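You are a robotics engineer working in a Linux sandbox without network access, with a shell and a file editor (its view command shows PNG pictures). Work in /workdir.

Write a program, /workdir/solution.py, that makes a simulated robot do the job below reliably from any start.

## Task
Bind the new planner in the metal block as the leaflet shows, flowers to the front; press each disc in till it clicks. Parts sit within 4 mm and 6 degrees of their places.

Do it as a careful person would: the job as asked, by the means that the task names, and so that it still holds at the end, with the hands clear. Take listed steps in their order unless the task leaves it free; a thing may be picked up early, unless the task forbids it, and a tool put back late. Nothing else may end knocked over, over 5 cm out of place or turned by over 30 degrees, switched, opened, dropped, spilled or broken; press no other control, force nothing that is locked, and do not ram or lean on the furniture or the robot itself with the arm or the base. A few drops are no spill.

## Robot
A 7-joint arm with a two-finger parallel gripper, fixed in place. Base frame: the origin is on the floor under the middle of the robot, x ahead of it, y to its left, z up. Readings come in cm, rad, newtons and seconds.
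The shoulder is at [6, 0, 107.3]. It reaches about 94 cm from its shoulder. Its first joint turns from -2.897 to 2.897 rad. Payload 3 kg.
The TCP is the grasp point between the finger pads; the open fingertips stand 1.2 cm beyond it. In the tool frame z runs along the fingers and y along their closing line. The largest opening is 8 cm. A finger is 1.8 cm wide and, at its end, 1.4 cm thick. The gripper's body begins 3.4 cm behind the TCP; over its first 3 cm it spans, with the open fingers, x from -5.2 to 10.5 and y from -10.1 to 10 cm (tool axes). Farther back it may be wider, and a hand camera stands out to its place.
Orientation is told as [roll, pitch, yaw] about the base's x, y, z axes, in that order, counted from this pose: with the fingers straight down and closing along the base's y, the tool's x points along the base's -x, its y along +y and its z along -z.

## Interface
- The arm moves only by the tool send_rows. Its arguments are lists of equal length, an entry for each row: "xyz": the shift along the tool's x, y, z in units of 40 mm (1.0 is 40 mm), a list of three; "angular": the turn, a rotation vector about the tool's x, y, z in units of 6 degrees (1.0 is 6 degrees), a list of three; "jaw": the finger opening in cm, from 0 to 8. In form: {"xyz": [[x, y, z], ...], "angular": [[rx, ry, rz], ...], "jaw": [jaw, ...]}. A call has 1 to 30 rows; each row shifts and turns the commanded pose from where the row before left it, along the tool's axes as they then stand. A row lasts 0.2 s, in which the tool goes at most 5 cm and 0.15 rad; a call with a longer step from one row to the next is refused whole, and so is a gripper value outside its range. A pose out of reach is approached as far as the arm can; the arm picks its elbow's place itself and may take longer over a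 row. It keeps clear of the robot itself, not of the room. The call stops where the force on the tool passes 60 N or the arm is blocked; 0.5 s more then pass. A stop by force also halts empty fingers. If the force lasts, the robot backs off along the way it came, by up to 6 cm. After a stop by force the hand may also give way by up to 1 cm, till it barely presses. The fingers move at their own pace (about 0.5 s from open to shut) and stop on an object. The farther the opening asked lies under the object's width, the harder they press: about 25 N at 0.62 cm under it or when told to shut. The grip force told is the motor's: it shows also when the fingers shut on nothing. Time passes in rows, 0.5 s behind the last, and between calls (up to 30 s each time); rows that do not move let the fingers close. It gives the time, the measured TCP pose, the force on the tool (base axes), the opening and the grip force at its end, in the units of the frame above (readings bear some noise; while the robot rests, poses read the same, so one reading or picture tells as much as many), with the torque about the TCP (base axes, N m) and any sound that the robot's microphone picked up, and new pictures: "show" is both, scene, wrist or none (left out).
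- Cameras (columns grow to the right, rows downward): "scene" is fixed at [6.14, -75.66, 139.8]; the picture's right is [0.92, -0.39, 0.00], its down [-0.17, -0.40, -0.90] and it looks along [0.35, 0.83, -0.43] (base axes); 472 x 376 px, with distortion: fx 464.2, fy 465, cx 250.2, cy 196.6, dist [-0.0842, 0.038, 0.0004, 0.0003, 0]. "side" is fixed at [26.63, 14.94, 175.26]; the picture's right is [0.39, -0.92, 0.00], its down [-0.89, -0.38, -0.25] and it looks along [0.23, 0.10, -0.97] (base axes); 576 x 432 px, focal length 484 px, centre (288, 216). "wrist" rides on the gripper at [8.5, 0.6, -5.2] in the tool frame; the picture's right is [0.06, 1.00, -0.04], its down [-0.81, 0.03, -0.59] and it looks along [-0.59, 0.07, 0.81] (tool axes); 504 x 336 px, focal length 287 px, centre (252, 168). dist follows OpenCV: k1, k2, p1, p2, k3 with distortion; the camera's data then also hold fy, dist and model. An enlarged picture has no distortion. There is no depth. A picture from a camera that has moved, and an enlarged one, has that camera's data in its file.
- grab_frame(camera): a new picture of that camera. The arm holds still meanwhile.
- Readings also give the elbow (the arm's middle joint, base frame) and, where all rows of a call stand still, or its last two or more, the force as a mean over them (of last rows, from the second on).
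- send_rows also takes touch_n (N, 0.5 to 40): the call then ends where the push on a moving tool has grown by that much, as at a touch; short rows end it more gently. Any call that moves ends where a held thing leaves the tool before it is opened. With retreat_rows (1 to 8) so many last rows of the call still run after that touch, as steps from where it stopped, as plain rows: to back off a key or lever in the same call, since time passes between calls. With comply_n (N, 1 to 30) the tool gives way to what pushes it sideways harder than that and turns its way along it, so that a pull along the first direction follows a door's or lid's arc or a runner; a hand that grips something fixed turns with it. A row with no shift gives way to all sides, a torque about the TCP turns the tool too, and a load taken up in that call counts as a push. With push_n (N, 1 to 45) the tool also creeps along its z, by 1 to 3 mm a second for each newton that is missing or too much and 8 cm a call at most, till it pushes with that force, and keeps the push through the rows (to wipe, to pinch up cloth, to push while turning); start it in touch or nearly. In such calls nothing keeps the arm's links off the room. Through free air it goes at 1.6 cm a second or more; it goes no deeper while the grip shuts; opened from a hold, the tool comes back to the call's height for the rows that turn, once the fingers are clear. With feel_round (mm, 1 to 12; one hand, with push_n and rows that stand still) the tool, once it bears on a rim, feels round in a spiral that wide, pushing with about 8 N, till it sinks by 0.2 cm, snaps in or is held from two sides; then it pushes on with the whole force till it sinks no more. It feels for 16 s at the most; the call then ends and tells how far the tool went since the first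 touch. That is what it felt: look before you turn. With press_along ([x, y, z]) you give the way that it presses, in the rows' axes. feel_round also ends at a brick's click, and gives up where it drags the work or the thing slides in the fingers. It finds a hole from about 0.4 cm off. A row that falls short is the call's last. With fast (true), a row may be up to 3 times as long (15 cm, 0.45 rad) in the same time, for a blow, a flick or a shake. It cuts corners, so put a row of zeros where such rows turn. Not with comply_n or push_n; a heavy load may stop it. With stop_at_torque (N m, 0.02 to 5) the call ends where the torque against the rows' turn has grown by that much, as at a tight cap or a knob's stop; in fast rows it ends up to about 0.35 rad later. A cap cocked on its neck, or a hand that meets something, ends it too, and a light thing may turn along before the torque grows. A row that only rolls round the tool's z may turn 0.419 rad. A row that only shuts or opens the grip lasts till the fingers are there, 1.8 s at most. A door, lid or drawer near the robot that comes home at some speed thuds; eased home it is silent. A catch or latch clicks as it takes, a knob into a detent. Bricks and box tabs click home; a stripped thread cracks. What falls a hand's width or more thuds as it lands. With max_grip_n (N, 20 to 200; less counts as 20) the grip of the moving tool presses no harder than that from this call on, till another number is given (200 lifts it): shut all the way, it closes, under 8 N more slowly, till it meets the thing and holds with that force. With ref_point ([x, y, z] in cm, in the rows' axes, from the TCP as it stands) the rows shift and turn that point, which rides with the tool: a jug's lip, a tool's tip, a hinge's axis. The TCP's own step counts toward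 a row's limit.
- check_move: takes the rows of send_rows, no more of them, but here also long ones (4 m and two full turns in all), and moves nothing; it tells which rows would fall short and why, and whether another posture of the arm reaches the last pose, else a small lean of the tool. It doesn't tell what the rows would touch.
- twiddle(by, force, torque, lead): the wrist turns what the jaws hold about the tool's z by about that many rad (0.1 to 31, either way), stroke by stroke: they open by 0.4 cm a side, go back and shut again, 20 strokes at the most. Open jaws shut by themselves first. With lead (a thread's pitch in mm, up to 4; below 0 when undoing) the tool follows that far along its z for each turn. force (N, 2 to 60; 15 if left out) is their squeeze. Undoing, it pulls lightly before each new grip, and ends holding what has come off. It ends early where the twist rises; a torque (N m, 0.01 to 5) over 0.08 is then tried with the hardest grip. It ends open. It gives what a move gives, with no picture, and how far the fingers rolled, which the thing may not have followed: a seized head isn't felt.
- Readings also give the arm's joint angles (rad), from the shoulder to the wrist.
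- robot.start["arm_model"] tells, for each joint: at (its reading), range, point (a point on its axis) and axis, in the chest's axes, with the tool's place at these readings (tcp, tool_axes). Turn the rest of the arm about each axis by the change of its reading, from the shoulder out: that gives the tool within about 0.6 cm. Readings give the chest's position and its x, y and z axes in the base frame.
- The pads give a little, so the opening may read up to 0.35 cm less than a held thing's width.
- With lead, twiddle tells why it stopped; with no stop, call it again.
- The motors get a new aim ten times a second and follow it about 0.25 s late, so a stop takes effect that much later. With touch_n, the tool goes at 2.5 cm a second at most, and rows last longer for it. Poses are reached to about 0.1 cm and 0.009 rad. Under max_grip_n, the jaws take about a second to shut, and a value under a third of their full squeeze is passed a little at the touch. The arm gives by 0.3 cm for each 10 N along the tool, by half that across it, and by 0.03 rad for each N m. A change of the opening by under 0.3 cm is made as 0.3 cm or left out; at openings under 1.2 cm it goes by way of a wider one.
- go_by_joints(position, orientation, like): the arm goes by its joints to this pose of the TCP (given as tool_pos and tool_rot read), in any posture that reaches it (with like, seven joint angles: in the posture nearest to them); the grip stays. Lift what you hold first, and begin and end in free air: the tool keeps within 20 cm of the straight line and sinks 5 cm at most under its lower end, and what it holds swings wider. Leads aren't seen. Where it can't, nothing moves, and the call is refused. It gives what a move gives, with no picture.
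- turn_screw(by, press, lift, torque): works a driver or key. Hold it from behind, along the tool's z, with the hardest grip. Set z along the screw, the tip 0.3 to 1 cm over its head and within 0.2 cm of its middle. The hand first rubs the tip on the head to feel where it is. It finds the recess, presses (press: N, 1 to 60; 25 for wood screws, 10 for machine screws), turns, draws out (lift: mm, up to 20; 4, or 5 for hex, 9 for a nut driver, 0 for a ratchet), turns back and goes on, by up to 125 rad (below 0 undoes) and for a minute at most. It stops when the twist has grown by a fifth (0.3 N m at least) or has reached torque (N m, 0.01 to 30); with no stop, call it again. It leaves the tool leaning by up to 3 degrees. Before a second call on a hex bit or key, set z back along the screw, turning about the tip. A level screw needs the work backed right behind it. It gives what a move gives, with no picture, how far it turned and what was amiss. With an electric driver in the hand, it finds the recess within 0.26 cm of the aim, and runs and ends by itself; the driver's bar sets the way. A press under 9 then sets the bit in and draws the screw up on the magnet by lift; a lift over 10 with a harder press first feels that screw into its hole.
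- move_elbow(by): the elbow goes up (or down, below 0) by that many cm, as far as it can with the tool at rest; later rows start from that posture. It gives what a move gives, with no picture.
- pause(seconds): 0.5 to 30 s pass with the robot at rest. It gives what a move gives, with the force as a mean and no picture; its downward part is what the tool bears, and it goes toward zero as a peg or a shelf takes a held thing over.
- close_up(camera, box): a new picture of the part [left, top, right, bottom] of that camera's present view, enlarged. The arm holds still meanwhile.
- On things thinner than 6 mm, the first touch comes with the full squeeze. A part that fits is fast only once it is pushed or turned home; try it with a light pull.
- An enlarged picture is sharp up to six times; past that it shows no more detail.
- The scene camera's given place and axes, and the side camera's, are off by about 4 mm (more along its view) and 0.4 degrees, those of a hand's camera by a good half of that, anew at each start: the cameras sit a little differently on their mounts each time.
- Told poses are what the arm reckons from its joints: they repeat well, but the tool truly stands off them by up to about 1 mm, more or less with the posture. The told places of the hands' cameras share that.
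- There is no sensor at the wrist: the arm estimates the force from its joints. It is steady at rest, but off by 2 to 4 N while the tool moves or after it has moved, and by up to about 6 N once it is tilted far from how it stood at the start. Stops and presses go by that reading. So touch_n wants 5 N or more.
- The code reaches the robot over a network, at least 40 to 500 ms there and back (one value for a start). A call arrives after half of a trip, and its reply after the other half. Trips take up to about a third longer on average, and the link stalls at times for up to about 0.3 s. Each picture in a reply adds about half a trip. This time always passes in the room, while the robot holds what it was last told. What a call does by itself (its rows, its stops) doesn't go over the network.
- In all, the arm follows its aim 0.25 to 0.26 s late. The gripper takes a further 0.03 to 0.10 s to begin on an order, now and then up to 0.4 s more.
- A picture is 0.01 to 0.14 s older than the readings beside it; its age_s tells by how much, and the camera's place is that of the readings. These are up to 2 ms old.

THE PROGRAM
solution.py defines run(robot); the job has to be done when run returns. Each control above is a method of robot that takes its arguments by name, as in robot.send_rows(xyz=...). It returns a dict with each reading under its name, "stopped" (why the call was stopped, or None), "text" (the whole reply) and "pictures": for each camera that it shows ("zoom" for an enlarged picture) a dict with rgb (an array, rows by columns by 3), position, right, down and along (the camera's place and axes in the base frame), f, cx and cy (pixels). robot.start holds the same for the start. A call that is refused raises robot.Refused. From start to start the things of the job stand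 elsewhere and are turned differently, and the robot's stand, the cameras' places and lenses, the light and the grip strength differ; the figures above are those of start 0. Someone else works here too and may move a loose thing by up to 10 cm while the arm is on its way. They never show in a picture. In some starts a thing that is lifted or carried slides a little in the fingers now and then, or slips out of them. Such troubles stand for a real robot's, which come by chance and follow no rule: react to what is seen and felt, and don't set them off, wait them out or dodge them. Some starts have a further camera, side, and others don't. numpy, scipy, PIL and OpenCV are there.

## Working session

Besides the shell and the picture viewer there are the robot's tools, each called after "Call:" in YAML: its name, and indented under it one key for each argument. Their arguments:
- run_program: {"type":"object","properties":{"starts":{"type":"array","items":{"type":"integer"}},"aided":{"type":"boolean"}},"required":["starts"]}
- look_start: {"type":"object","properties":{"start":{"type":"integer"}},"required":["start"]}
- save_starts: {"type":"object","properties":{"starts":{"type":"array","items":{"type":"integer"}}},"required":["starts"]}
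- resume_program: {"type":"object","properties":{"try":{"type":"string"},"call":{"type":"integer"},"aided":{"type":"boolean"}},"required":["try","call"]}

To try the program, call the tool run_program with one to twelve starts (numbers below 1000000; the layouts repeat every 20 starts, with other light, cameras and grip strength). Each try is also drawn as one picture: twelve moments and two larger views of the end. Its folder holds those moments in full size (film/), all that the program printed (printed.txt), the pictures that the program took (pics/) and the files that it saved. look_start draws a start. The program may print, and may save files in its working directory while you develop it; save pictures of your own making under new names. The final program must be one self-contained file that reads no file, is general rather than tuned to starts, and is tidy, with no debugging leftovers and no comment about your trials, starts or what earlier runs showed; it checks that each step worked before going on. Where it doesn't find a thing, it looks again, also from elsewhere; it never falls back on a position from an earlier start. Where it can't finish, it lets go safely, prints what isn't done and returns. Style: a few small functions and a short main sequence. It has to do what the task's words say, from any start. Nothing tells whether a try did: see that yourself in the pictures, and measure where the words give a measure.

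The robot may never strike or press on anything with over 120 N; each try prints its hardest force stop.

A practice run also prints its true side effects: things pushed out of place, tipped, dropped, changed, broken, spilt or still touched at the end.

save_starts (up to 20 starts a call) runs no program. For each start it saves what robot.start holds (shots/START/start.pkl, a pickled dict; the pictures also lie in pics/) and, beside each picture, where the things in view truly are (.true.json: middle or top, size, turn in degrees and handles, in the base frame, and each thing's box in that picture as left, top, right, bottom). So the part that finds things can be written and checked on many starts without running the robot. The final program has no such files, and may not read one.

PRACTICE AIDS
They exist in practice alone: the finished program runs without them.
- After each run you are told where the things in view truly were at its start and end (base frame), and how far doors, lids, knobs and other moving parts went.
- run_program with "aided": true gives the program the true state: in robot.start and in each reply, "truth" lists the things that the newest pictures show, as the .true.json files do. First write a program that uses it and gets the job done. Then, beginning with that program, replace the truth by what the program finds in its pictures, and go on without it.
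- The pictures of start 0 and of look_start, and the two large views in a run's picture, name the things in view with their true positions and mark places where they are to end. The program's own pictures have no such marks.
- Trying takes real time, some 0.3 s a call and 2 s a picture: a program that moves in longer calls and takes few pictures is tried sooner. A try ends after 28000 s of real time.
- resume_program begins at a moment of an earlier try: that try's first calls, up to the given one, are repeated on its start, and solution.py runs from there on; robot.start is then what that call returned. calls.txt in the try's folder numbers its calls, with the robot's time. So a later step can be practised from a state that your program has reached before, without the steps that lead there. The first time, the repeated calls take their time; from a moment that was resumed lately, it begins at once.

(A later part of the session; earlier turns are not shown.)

```bash
cd /workdir && wc -l p1.py p2.py && python3 t26.py 041
```

```text
  390 p1.py
  642 p2.py
 1032 total
041_start263 
  @386 share.74 err[-.04 .08 -.57] stop@393 rim0[-.05 .04 .2] disc @401[-.1 . 2.] stop@401 upright seat0 disc @414[-.1 . .] stop@414 disc @415[. -.1 .] seat0.12 disc @418[-.1 . .] stop@418 seat-0.12 stop@420 seat0.24 disc @422[.1 . .] stop@422 seat-0.24 stop@425 disc @426[.1 . .] seat0.36 disc @428[-.1 . .] stop@428 seat-0.36 stop@430 stop@435
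  @488 share.84 err[.02 -.21 .71] stop@495 rim0[-.11 .02 .03] disc @502[. . 2.] stop@502 upright seat0 stop@514 seat0.12 stop@516 seat-0.12 stop@518 seat0.24 disc @520[.1 . 1.] stop@520 seat-0.24 stop@523 seat0.36 disc @525[-.1 -.1 .]
  @604 share.74 err[. -.2 .49] stop@611 rim0[.27 -.07 -.02] disc @617[-.1 . 2.] stop@617 upright seat0 stop@629 seat0.12 stop@631 seat-0.12 stop@633 seat0.24 disc @637[.1 . 1.] stop@637 seat-0.24 stop@639 seat0.36 stop@644 seat-0.36 stop@647 stop@653
  @706 share.84 err[-.09 -.2 .97] stop@714 rim0[.22 -.02 .03] disc @720[-.1 -.2 3.] stop@720 upright seat0 stop@734 seat0.12 disc @742[.1 . .] stop@742 seat-0.12 disc @744[. . 1.] stop@744 seat0.24 stop@750 seat-0.24 stop@752 seat0.36 stop@754 seat-0.36 disc @757[.1 . .] stop@757 stop@759
  @897 share1. err[-.2 -.21 .86] stop@904 rim0[-.01 .02 -.02] disc @912[.3 -.1 .] stop@912 upright seat0 disc @925[-.1 . 1.]
041_start265 
  @394 share1. err[-.01 -.02 -.25] stop@401 rim0[-.06 -.03 .03] stop@409 upright seat0 disc @421[-.1 . -1.] stop@421 seat0.12 disc @424[. .1 -1.]
  @500 share1. err[-.01 .05 -.18] stop@507 rim0[.12 -.01 .02] disc @513[-.2 -.1 2.] stop@513 upright seat0 stop@525 seat0.12 stop@529 seat-0.12 stop@531 seat0.24 stop@533 seat-0.24 stop@535 seat0.36 stop@538 seat-0.36 stop@540 stop@544
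  @596 share1. err[-.05 -.02 -.13] stop@603 rim0[.01 .03 .03] stop@611 upright seat0 stop@623 seat0.12 stop@625 seat-0.12 stop@627 seat0.24 stop@630 seat-0.24 stop@637 seat0.36 stop@640 seat-0.36 stop@646 stop@650
  @703 share1. err[-.07 -.02 -.14] stop@710 rim0[.11 -.01 .03] disc @716[-.2 -.2 2.] stop@716 upright seat0 stop@728 seat0.12 stop@730 seat-0.12 stop@737 seat0.24 stop@741 seat-0.24 stop@743 seat0.36 stop@745 seat-0.36 stop@748 stop@756
  @897 share1. err[-.04 -.01 1.28] stop@904 rim0[.04 . .01] disc @910[. .1 .] upright seat0 disc @922[. . -1.]
041_start267 
  @396 share1. err[-.11 .01 .04] stop@401 stop@405 stop@409
041_start268 
  @387 share1. err[-.12 .02 .83] stop@394 rim0[.02 -.01 .04] disc @402[.2 . 1.] upright seat0 disc @415[-.1 .2 1.] disc @416[. . 1.]
  @637 share.97 err[. . 1.16] stop@645 rim0[. -.04 .05] disc @654[.2 . .] upright seat0 disc @666[-.1 . .] stop@666 seat0.12 stop@670 seat-0.12 stop@672 seat0.24 disc @674[-.2 .2 1.]
041_start269 
  @421 share1. err[-.06 -.3 1.42] stop@428 rim0[-.09 . .04] disc @435[-.1 . 1.] upright seat0 disc @450[. -.2 .]
```

```bash
cd /workdir && cat p1.py
```

```text
"""Binds a disc-bound planner: five pages go into the block's slots, seven discs into their notches.

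Everything is found with the hand camera. Lengths are in cm. A pose is [x, y, z, yaw, pitch, scale]
of the middle of a thing's top; the sizes below hold at scale 1, and the scale is measured.
"""
import copy
from contextlib import suppress
from itertools import product

import cv2
import numpy as np
from scipy.ndimage import gaussian_filter1d, maximum_filter1d
from scipy.optimize import least_squares
from scipy.spatial.transform import Rotation

X, Y, Z, YAW, PITCH, SCALE = range(6)
UP = np.array([0.0, 0.0, 1.0])

BLOCK = (22.0, 9.0, 5.0)                  # length, width, height
HOLDER = (22.4, 6.4, 1.8)
COVER = (19.0, 0.3, 12.4)
SECTION = (17.8, 0.5, 11.7)
DISC = 4.4
SLOTS = (1.55, 0.82, 0.0, -0.82, -1.55)   # across the block, from the back to the front
NOTCHES = 2.54 * np.arange(-3, 4)         # along a page
NOTCH_WIDTH = 0.58
SEATS = 3.1 * np.arange(-3, 4)            # along the disc holder
DISC_RISE = 0.9                           # a seated disc's middle over the holder or the pages
RACK_FLOOR = 0.6                          # a page's foot over the table, in the rack
SPINE = 8.0                               # the seated pages' top over the block

# In the leaflet's order: the pages with their hues, then the discs with their notches.
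PAGE_HUES = {"back cover": 268, "blue section": 220, "yellow section": 50, "pink section": 0, "front cover": 168}
DISCS = [("gold", notch) for notch in NOTCHES[0::2]] + [("red", notch) for notch in NOTCHES[1::2]]


# ---------------------------------------------------------------- geometry

def heading(yaw):
    return np.array([np.cos(yaw), np.sin(yaw), 0.0])


def wrap(angle, period=2 * np.pi):
    return (angle + period / 2) % period - period / 2


def turn(yaw, pitch=0.0):
    return Rotation.from_euler("yz", [pitch, yaw]).as_matrix()


def place(pose, points):
    """Points of a thing, in the base frame."""
    return pose[:3] + pose[SCALE] * np.asarray(points, float) @ turn(pose[YAW], pose[PITCH]).T


def shifted(pose, offset):
    return np.r_[place(pose, offset), pose[YAW:]]


def gaps(pose, size, points):
    """The level distances from a box to these points."""
    local = ((points - pose[:3]) @ turn(pose[YAW]))[:, :2]
    return np.linalg.norm(np.maximum(abs(local) - np.multiply(size[:2], pose[SCALE] / 2), 0), axis=1)


def grid(xs, ys, zs=0.0):
    return np.stack(np.meshgrid(xs, ys, zs), -1).squeeze()


def page_size(name):
    return COVER if "cover" in name else SECTION


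def outline(*lines):
    """Short pieces (middle, end, is a bright ridge) of lines (from, to, pieces, is a bright ridge)."""
    rows = [np.r_[p + (q - p) / 2, q, ridge] for a, b, count, ridge in lines
            for p, q in zip(np.linspace(a, b, count + 1), np.linspace(a, b, count + 1)[1:])]
    return np.array(rows)


def box_lines(size, eye=(0, 0)):
    """A box's four sides against the table: at its top, or at its foot where they face the eye."""
    x, y, height = size[X] / 2, size[Y] / 2, size[Z]
    return ([(*grid([0.3 - x, x - 0.3], s * y, -height * (s * eye[Y] > y)), 14, False) for s in (-1, 1)]
            + [(*grid(s * x, [0.3 - y, y - 0.3], -height * (s * eye[X] > x)), 10, False) for s in (-1, 1)])


def silhouette(view, pose, size):
    return view, outline(*box_lines(size, (view.position - pose[:3]) @ turn(pose[YAW])))


def teeth(size):
    """Where each tooth of a page's notched edge begins and ends."""
    sides = np.r_[-size[X] / 2, NOTCHES - NOTCH_WIDTH / 2, NOTCHES + NOTCH_WIDTH / 2, size[X] / 2]
    return np.sort(sides).reshape(-1, 2)


def page_face(size):
    """The edges of a page that show from its -y side."""
    sides, y = teeth(size).ravel(), size[Y] / 2
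    return outline(*[((x, -y, -0.2), (x, -y, -1.1), 1, False) for x in sides[1:-1]],
                   *[((x, -y, -0.2), (x, -y, -3.2), 4, False) for x in sides[[0, -1]]],
                   *[((a + 0.2, y, 0), (b - 0.2, y, 0), 2, False) for a, b in teeth(size)])


def page_top(size):
    """The edges of a page that show from above."""
    y = size[Y] / 2
    return outline(*[((a + 0.2, s, 0), (b - 0.2, s, 0), 2, False) for a, b in teeth(size) for s in (-y, y)],
                   *[((x, -0.7 * y, 0), (x, 0.7 * y, 0), 2, False) for x in teeth(size).ravel()])


def rim(angles):
    """Points on an upright disc's rim, counted from its top."""
    return DISC / 2 * np.c_[0 * angles, np.sin(angles), np.cos(angles)]


STACK = grid([-9.7, 9.7], [-1.9, 1.9], [0, SPINE + 0.2])   # the corners of the pages in the block
BLOCK_OUTLINE = outline(*box_lines(BLOCK), *[((-8.5, y, 0), (8.5, y, 0), 8, True)
                                             for y in (-1.23, -0.41, 0.41, 1.23)])
DISC_FLANKS = outline(*[(*rim(side * np.r_[a, a + 0.12]), 1, False)
                        for side in (-1, 1) for a in np.arange(0.8, 1.6, 0.12)])
FLAT_DISC = outline(*[(*0.97 * rim(np.r_[a, a + 0.2])[:, ::-1], 1, False) for a in np.arange(0, 6.2, 0.2)])


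# ---------------------------------------------------------------- pictures

class View:
    """A hand-camera picture. `mount` corrects the camera's told place and axes."""

    def __init__(self, picture, mount, white=1.0):
        self.rgb = np.ascontiguousarray(picture["rgb"] / white, np.float32)
        self.position = np.array(picture["position"], float)
        self.axes = np.column_stack([picture[k] for k in ("right", "down", "along")])
        self.focal = picture["f"]
        self.centre = np.array([picture["cx"], picture["cy"]]) - 0.5
        self.mount = mount

    def project(self, points):
        seen = (points - self.position) @ self.axes - self.mount[:3]
        seen = seen @ Rotation.from_rotvec(self.mount[3:]).as_matrix()
        return seen[..., :2] / np.maximum(seen[..., 2:], 0.1) * self.focal + self.centre

    def altered(self, **changes):
        view = copy.copy(self)
        vars(view).update(changes)
        return view

    def without(self, pose, corners):
        """This view with a box blanked out."""
        hull = cv2.convexHull(self.project(place(pose, corners.reshape(-1, 3))).astype(np.int32))
        return self.altered(rgb=cv2.fillConvexPoly(self.rgb.copy(), hull, (np.nan,) * 3))

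    def pixels(self, where):
        """Colours at picture coordinates; NaN outside the picture."""
        flat = where.reshape(len(where), -1, 2).astype(np.float32)
        colours = cv2.remap(self.rgb, flat, None, cv2.INTER_LINEAR, borderValue=(np.nan,) * 3)
        return colours.reshape(where.shape[:-1] + (3,))

    def colours(self, pose, points):
        return self.pixels(self.project(place(pose, points)))

    def colour(self, pose, points):
        colours = self.colours(pose, points).reshape(-1, 3)
        return np.ma.median(np.ma.masked_invalid(colours), 0).filled(0)

    def frame(self, height, yaw=0.0):
        """The level pose at this height that the camera looks at."""
        along = self.axes[:, 2]
        return np.r_[self.position + along * (height - self.position[Z]) / along[Z], yaw, 0, 1]


def find_edges(view, pose, model, reach):
    """For each piece of the model: the sharpest edge within `reach` pixels, its normal, and if there is one."""
    middle = view.project(place(pose, model[:, :3]))
    along = view.project(place(pose, model[:, 3:6])) - middle
    normal = along[:, ::-1] * [1, -1] / np.linalg.norm(along, axis=1, keepdims=True)
    steps = np.arange(-reach - 3, reach + 3.1, 0.5)
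    profile = view.pixels(middle[:, None, None] + steps[:, None, None] * normal[:, None, None]
                          + np.linspace(-1, 1, 9)[:, None] * along[:, None, None]).mean(2)
    ridge = model[:, 6] > 0
    sharp = np.linalg.norm(gaussian_filter1d(profile, 1.5, axis=1, order=1), axis=2)
    sharp[ridge] = -3 * gaussian_filter1d(profile[ridge].mean(2), 2.2, axis=1, order=2) * (reach <= 2)
    inside = np.isfinite(profile).all((1, 2))
    sharp = np.nan_to_num(sharp)
    index = sharp[:, 6:-6].argmax(1) + 6
    before, peak, after = (sharp[np.arange(len(index)), index + k] for k in (-1, 0, 1))
    offset = steps[index] + 0.25 * np.clip((before - after) / np.minimum(before - 2 * peak + after, -1e-6), -1, 1)
    found = inside & (peak >= np.maximum(before, after)) & (peak > 1.0)
    return middle + offset[:, None] * normal, normal, found, inside


def fit(sights, pose, slack, reaches=(6, 3, 2, 2), mount_slack=0.0):
    """Lays a thing's edges onto pictures; a sight is (view, model). The pose may change by about `slack`,
    the camera's mount by about `mount_slack`. Returns the share of edges that agree in the poorer
    sights, and the pose."""
    mount = sights[0][0].mount
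    start = np.r_[pose, mount]
    slack = np.r_[slack, np.broadcast_to(mount_slack, 6)]
    spread = np.diag(slack)[:, slack > 0]
    change = np.zeros(spread.shape[1])

    def misses(change):
        state = start + spread @ change
        mount[:] = state[6:]
        return [((view.project(place(state[:6], model[:, :3])) - at) * normal).sum(1)[found]
                for (view, model), (at, normal, found, _) in zip(sights, edges)]

    def costs(change, soft):
        return np.r_[soft * np.arctan(np.concatenate(misses(change)) / soft), 0.5 * change]

    for reach in reaches:
        edges = [find_edges(view, pose, model, reach) for view, model in sights]
        change = least_squares(costs, change, args=(max(0.6, reach / 5),)).x
        pose = (start + spread @ change)[:6]
    shares = [np.sum(abs(miss) < 1.2) / max(inside.sum(), len(inside) / 4)
              for miss, (*_, inside) in zip(misses(change), edges)]
    return sorted(shares)[len(shares) // 3], pose


def best(scored):
    return max(scored, key=lambda item: item[0], default=(0, None))


def find_bar(view, height, weights, inner, outer):
    """The (contrast, pose) at which a mix of log colours is highest in all inner boxes against all outer
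    ones. A box is (x, y, length, width) and stands for its mirror images too."""
    cell, peaks = 0.4, []
    cells = grid(*[np.arange(-55, 55, cell)] * 2)

    def means(plan, boxes):
        for x, y, *size in boxes:
            counts = [int(extent / cell) | 1 for extent in size]
            mean = cv2.sepFilter2D(plan, -1, *[np.full(n, 1 / n) for n in counts])
            for dx, dy in {(x, y), (-x, y), (x, -y), (-x, -y)}:
                yield np.roll(mean, (round(dy / cell), round(dx / cell)), (0, 1))

    for yaw in np.radians(np.arange(0, 180, 3)):
        frame = view.frame(height, yaw)
        plan = np.log(view.colours(frame, cells) + 10) @ np.float32(weights)
        contrast = np.nan_to_num(np.min(list(means(plan, inner)), 0) - np.max(list(means(plan, outer)), 0))
        contrast = cv2.GaussianBlur(contrast, (0, 0), 1)
        peaks.append((contrast.max(), shifted(frame, cells.reshape(-1, 3)[contrast.argmax()])))
    return best(peaks)


def spot_block(view, table):
    """Fine dark lines in a plain frame."""
    lines = view.altered(rgb=cv2.morphologyEx(view.rgb, cv2.MORPH_BLACKHAT, np.ones((5, 5))))
    return find_bar(lines, table + BLOCK[Z], (0.33, 0.33, 0.33), [(0, 0, 5, 3), (6.5, 0, 5, 3)],
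                    [(0, 3.2, 6, 1), (6.5, 3.2, 6, 1), (10.4, 0, 1, 6)])


def edge_plan(view, pose, cells):
    """For these cells of a plane: near 1 on an edge along its y, near -1 on an edge along its x."""
    plan = cv2.GaussianBlur(np.log(view.colours(pose, cells) + 20), (0, 0), 0.7)
    across, along = (np.nan_to_num(np.linalg.norm(g, axis=2)) for g in np.gradient(plan, axis=(0, 1)))
    return (along - across) / (along + across + 0.03)


def spot_moved_block(views, last):
    """The pose near the last one that best shows the block's sides and corners; pages may hide the rest."""
    cells, peaks = grid(*[np.arange(-192, 192) / 8] * 2), []
    x, y = np.abs(np.meshgrid(np.arange(-88, 89) / 8, np.arange(-36, 37) / 8))
    border = 3.0 * (x == BLOCK[X] / 2) * (y > 2.8) - (y == BLOCK[Y] / 2)
    for yaw in last[YAW] + np.radians(np.arange(-30, 31)):
        pose = np.r_[last[:3], yaw, last[PITCH:]]
        score = cv2.filter2D(sum(edge_plan(view, pose, cells) for view in views), -1, border)
        peaks.append((score.max(), shifted(pose, cells.reshape(-1, 3)[score.argmax()])))
    return best(peaks)[1]


def fit_block(views, pose):
    sights = [(view.without(pose, STACK), BLOCK_OUTLINE) for view in views]
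    return fit(sights, pose, [0.5, 0.5, 0, 0.03, 0, 0], (6, 3, 2, 2))


def label_brightness(view, block, side):
    """The middle of a flank against its ends; the front's label is dark."""
    middle, ends = (view.colour(block, grid(xs, side * BLOCK[Y] / 2, [-3, -2.5, -2])).sum()
                    for xs in (np.arange(-4, 4.1, 0.5), [-8, -7, 7, 8]))
    return middle / (ends + 1)


def spot_holder(view, table):
    """A dark, reddish bar."""
    return find_bar(view, table + HOLDER[Z], (1, -1.5, -0.5), [(0, 0, 7, 5.4), (7.6, 0, 6, 5.4)],
                    [(0, 5.2, 7, 2), (7.6, 5.2, 6, 2), (13.2, 0, 2, 6)])


def hue_saturation(colours):
    """Hues in degrees, and saturations from 0 to 1."""
    hsv = cv2.cvtColor(np.nan_to_num(colours).reshape(1, -1, 3).astype(np.float32) + 5, cv2.COLOR_RGB2HSV)
    return np.moveaxis(hsv.reshape(colours.shape)[..., :2], -1, 0)


def spot_rack(view, table, block):
    """The (area, pose) of the largest patch of cool colours, the covers', away from the block."""
    frame, cells = view.frame(table + 9), grid(*[np.arange(-55, 55, 0.5)] * 2)
    rest = view.without(block, grid([-11, 11], [-3, 3], [0, SPINE + 1]))
    hue, saturation = hue_saturation(rest.colours(frame, cells))
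    cool = (abs(hue - 215) < 75) & (saturation > 0.25)
    area = cv2.GaussianBlur(cool.astype(np.float32), (0, 0), 12)
    return area.max(), shifted(frame, cells.reshape(-1, 3)[area.argmax()])


def notched_edges(view, frame, size, yaws):
    """Poses near `frame` at which the picture looks most like the top of a page: [(score, pose)]."""
    cell, peaks = 0.1, []
    cells = grid(np.arange(-19, 19, cell), np.arange(-17, 17, cell))
    xs = np.arange(-110, 111) * cell
    comb = np.exp(-((xs[:, None] - teeth(size).ravel()) / 0.13) ** 2 / 2).max(1)
    comb = comb / comb.sum() - (comb < 0.1) / np.sum(comb < 0.1)
    for yaw in yaws:
        pose = np.r_[frame[:3], yaw, frame[PITCH:]]
        cuts = cv2.sepFilter2D(edge_plan(view, pose, cells), -1, comb, np.full(7, 1 / 7))
        scores = cuts.max(1)
        for row in np.flatnonzero((scores == maximum_filter1d(scores, 31)) & (scores > 0.12)):
            peaks.append((scores[row], shifted(pose, cells[row, cuts[row].argmax()])))
    kept = []
    for score, pose in sorted(peaks, key=lambda peak: -peak[0]):
        if all(abs((pose - other)[:3] @ heading(other[YAW] + np.pi / 2)) > 2.5 for _, other in kept):
            kept.append((score, pose))
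    return kept[:7]


def fit_face(view, size, pose):
    starts = [shifted(pose, [0, y, 0]) for y in (-0.3, 0, 0.3, 0.6)]
    return best(fit([(view, page_face(size))], start, [0.5, 0.5, 0.05, 0.02, 0, 0], (4, 2, 2)) for start in starts)


def page_name(view, size, pose):
    """Which page has the colour of these teeth."""
    hue, saturation = hue_saturation(view.colour(pose, grid(NOTCHES[1:] - 1.27, -size[Y] / 2, [-0.3, -0.6, -0.9])))
    name = min(PAGE_HUES, key=lambda name: abs(wrap(PAGE_HUES[name] - hue, 360)))
    return name if page_size(name) == size and saturation > 0.15 else None


def shows_flowers(view, pose):
    """Whether the front cover's -y side has other colours than its own."""
    face = grid(np.arange(-7, 7, 0.2), -COVER[Y] / 2, np.arange(-7, -2, 0.2))
    hue, saturation = hue_saturation(view.colours(pose, face))
    note("flowers", np.mean((abs(hue - PAGE_HUES["front cover"]) > 50)[saturation > 0]))  #D
    return np.mean((abs(hue - PAGE_HUES["front cover"]) > 50) & (saturation > 0)) > 0.1


def read_rack(view, rack):
    """The poses of the pages in the rack, by name. `rack` is a guess, on the table."""
    found = []
    for size in (COVER, SECTION):
        tops = shifted(rack, [0, 0, RACK_FLOOR + size[Z]])
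        for score, guess in notched_edges(view, tops, size, rack[YAW] + np.radians(np.arange(-4, 5))):
            share, pose = fit_face(view, size, guess)
            if share > 0.6 and score + share > 1.0:
                found.append((score + share, page_name(view, size, pose), pose))
                note("page", found[-1][1], score, share, pose)  #D
    return {name: pose for _, name, pose in sorted(found, key=lambda page: page[0]) if name}


def fit_holder(view, pose):
    dimmed = view.altered(rgb=view.rgb / 5)   # so that faint edges don't count
    starts = [shifted(pose, [x, y, 0]) for x, y in product(np.linspace(-1.8, 1.8, 7), (-0.6, 0, 0.6))]
    return best(fit([silhouette(dimmed, pose, HOLDER)], start, [1, 1, 0.05, 0.05, 0, 0], (5, 3, 2))
                for start in starts)


def read_seat(views, holder, seat):
    """How much more vivid than the holder's wood this seat is, and what that makes it: gold, red or empty."""
    crown = foot = wood = 0
    for view in views:
        eye = (view.position - holder[:3]) @ turn(holder[YAW])
        arc = np.arctan2(eye[Y], eye[Z]) + np.linspace(-0.9, 0.9, 11)
        crown += view.colour(holder, [seat, 0, DISC_RISE] + 0.98 * rim(arc))
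        foot += view.colour(holder, grid(seat, np.linspace(-1.5, 1.5, 11)))
        wood += view.colour(holder, grid(SEATS, -2.7))
    vivid = (np.ptp(crown) + np.ptp(foot)) / np.ptp(wood)
    return vivid, "empty" if vivid < 1.9 else "gold" if wrap(hue_saturation(crown)[0], 360) > 17 else "red"


def spot_flat_disc(view, table):
    """The (share, pose) of the circle of a disc's size that has edges along the largest share of it."""
    frame, cells = view.frame(table + 1), grid(*[np.arange(-250, 250) / 5] * 2)
    plan = cv2.GaussianBlur(np.log(view.colours(frame, cells) + 20), (0, 0), 0.7)
    across, along = np.nan_to_num(np.gradient(plan, axis=(0, 1)))
    edges = np.sum((along + 1j * across) ** 2, 2)   # squared, so that opposite directions count alike
    spokes = grid(*[np.arange(-12, 13) / 5] * 2) @ [1, 1j, 0]
    ring = spokes ** 2 * (abs(abs(spokes) - DISC / 2) < 0.15)
    shares = sum(cv2.filter2D(part(edges / (abs(edges) + 4e-4)), -1, part(ring / abs(ring).sum()))
                 for part in (np.real, np.imag))
    return shares.max(), shifted(frame, cells.reshape(-1, 3)[shares.argmax()])
```

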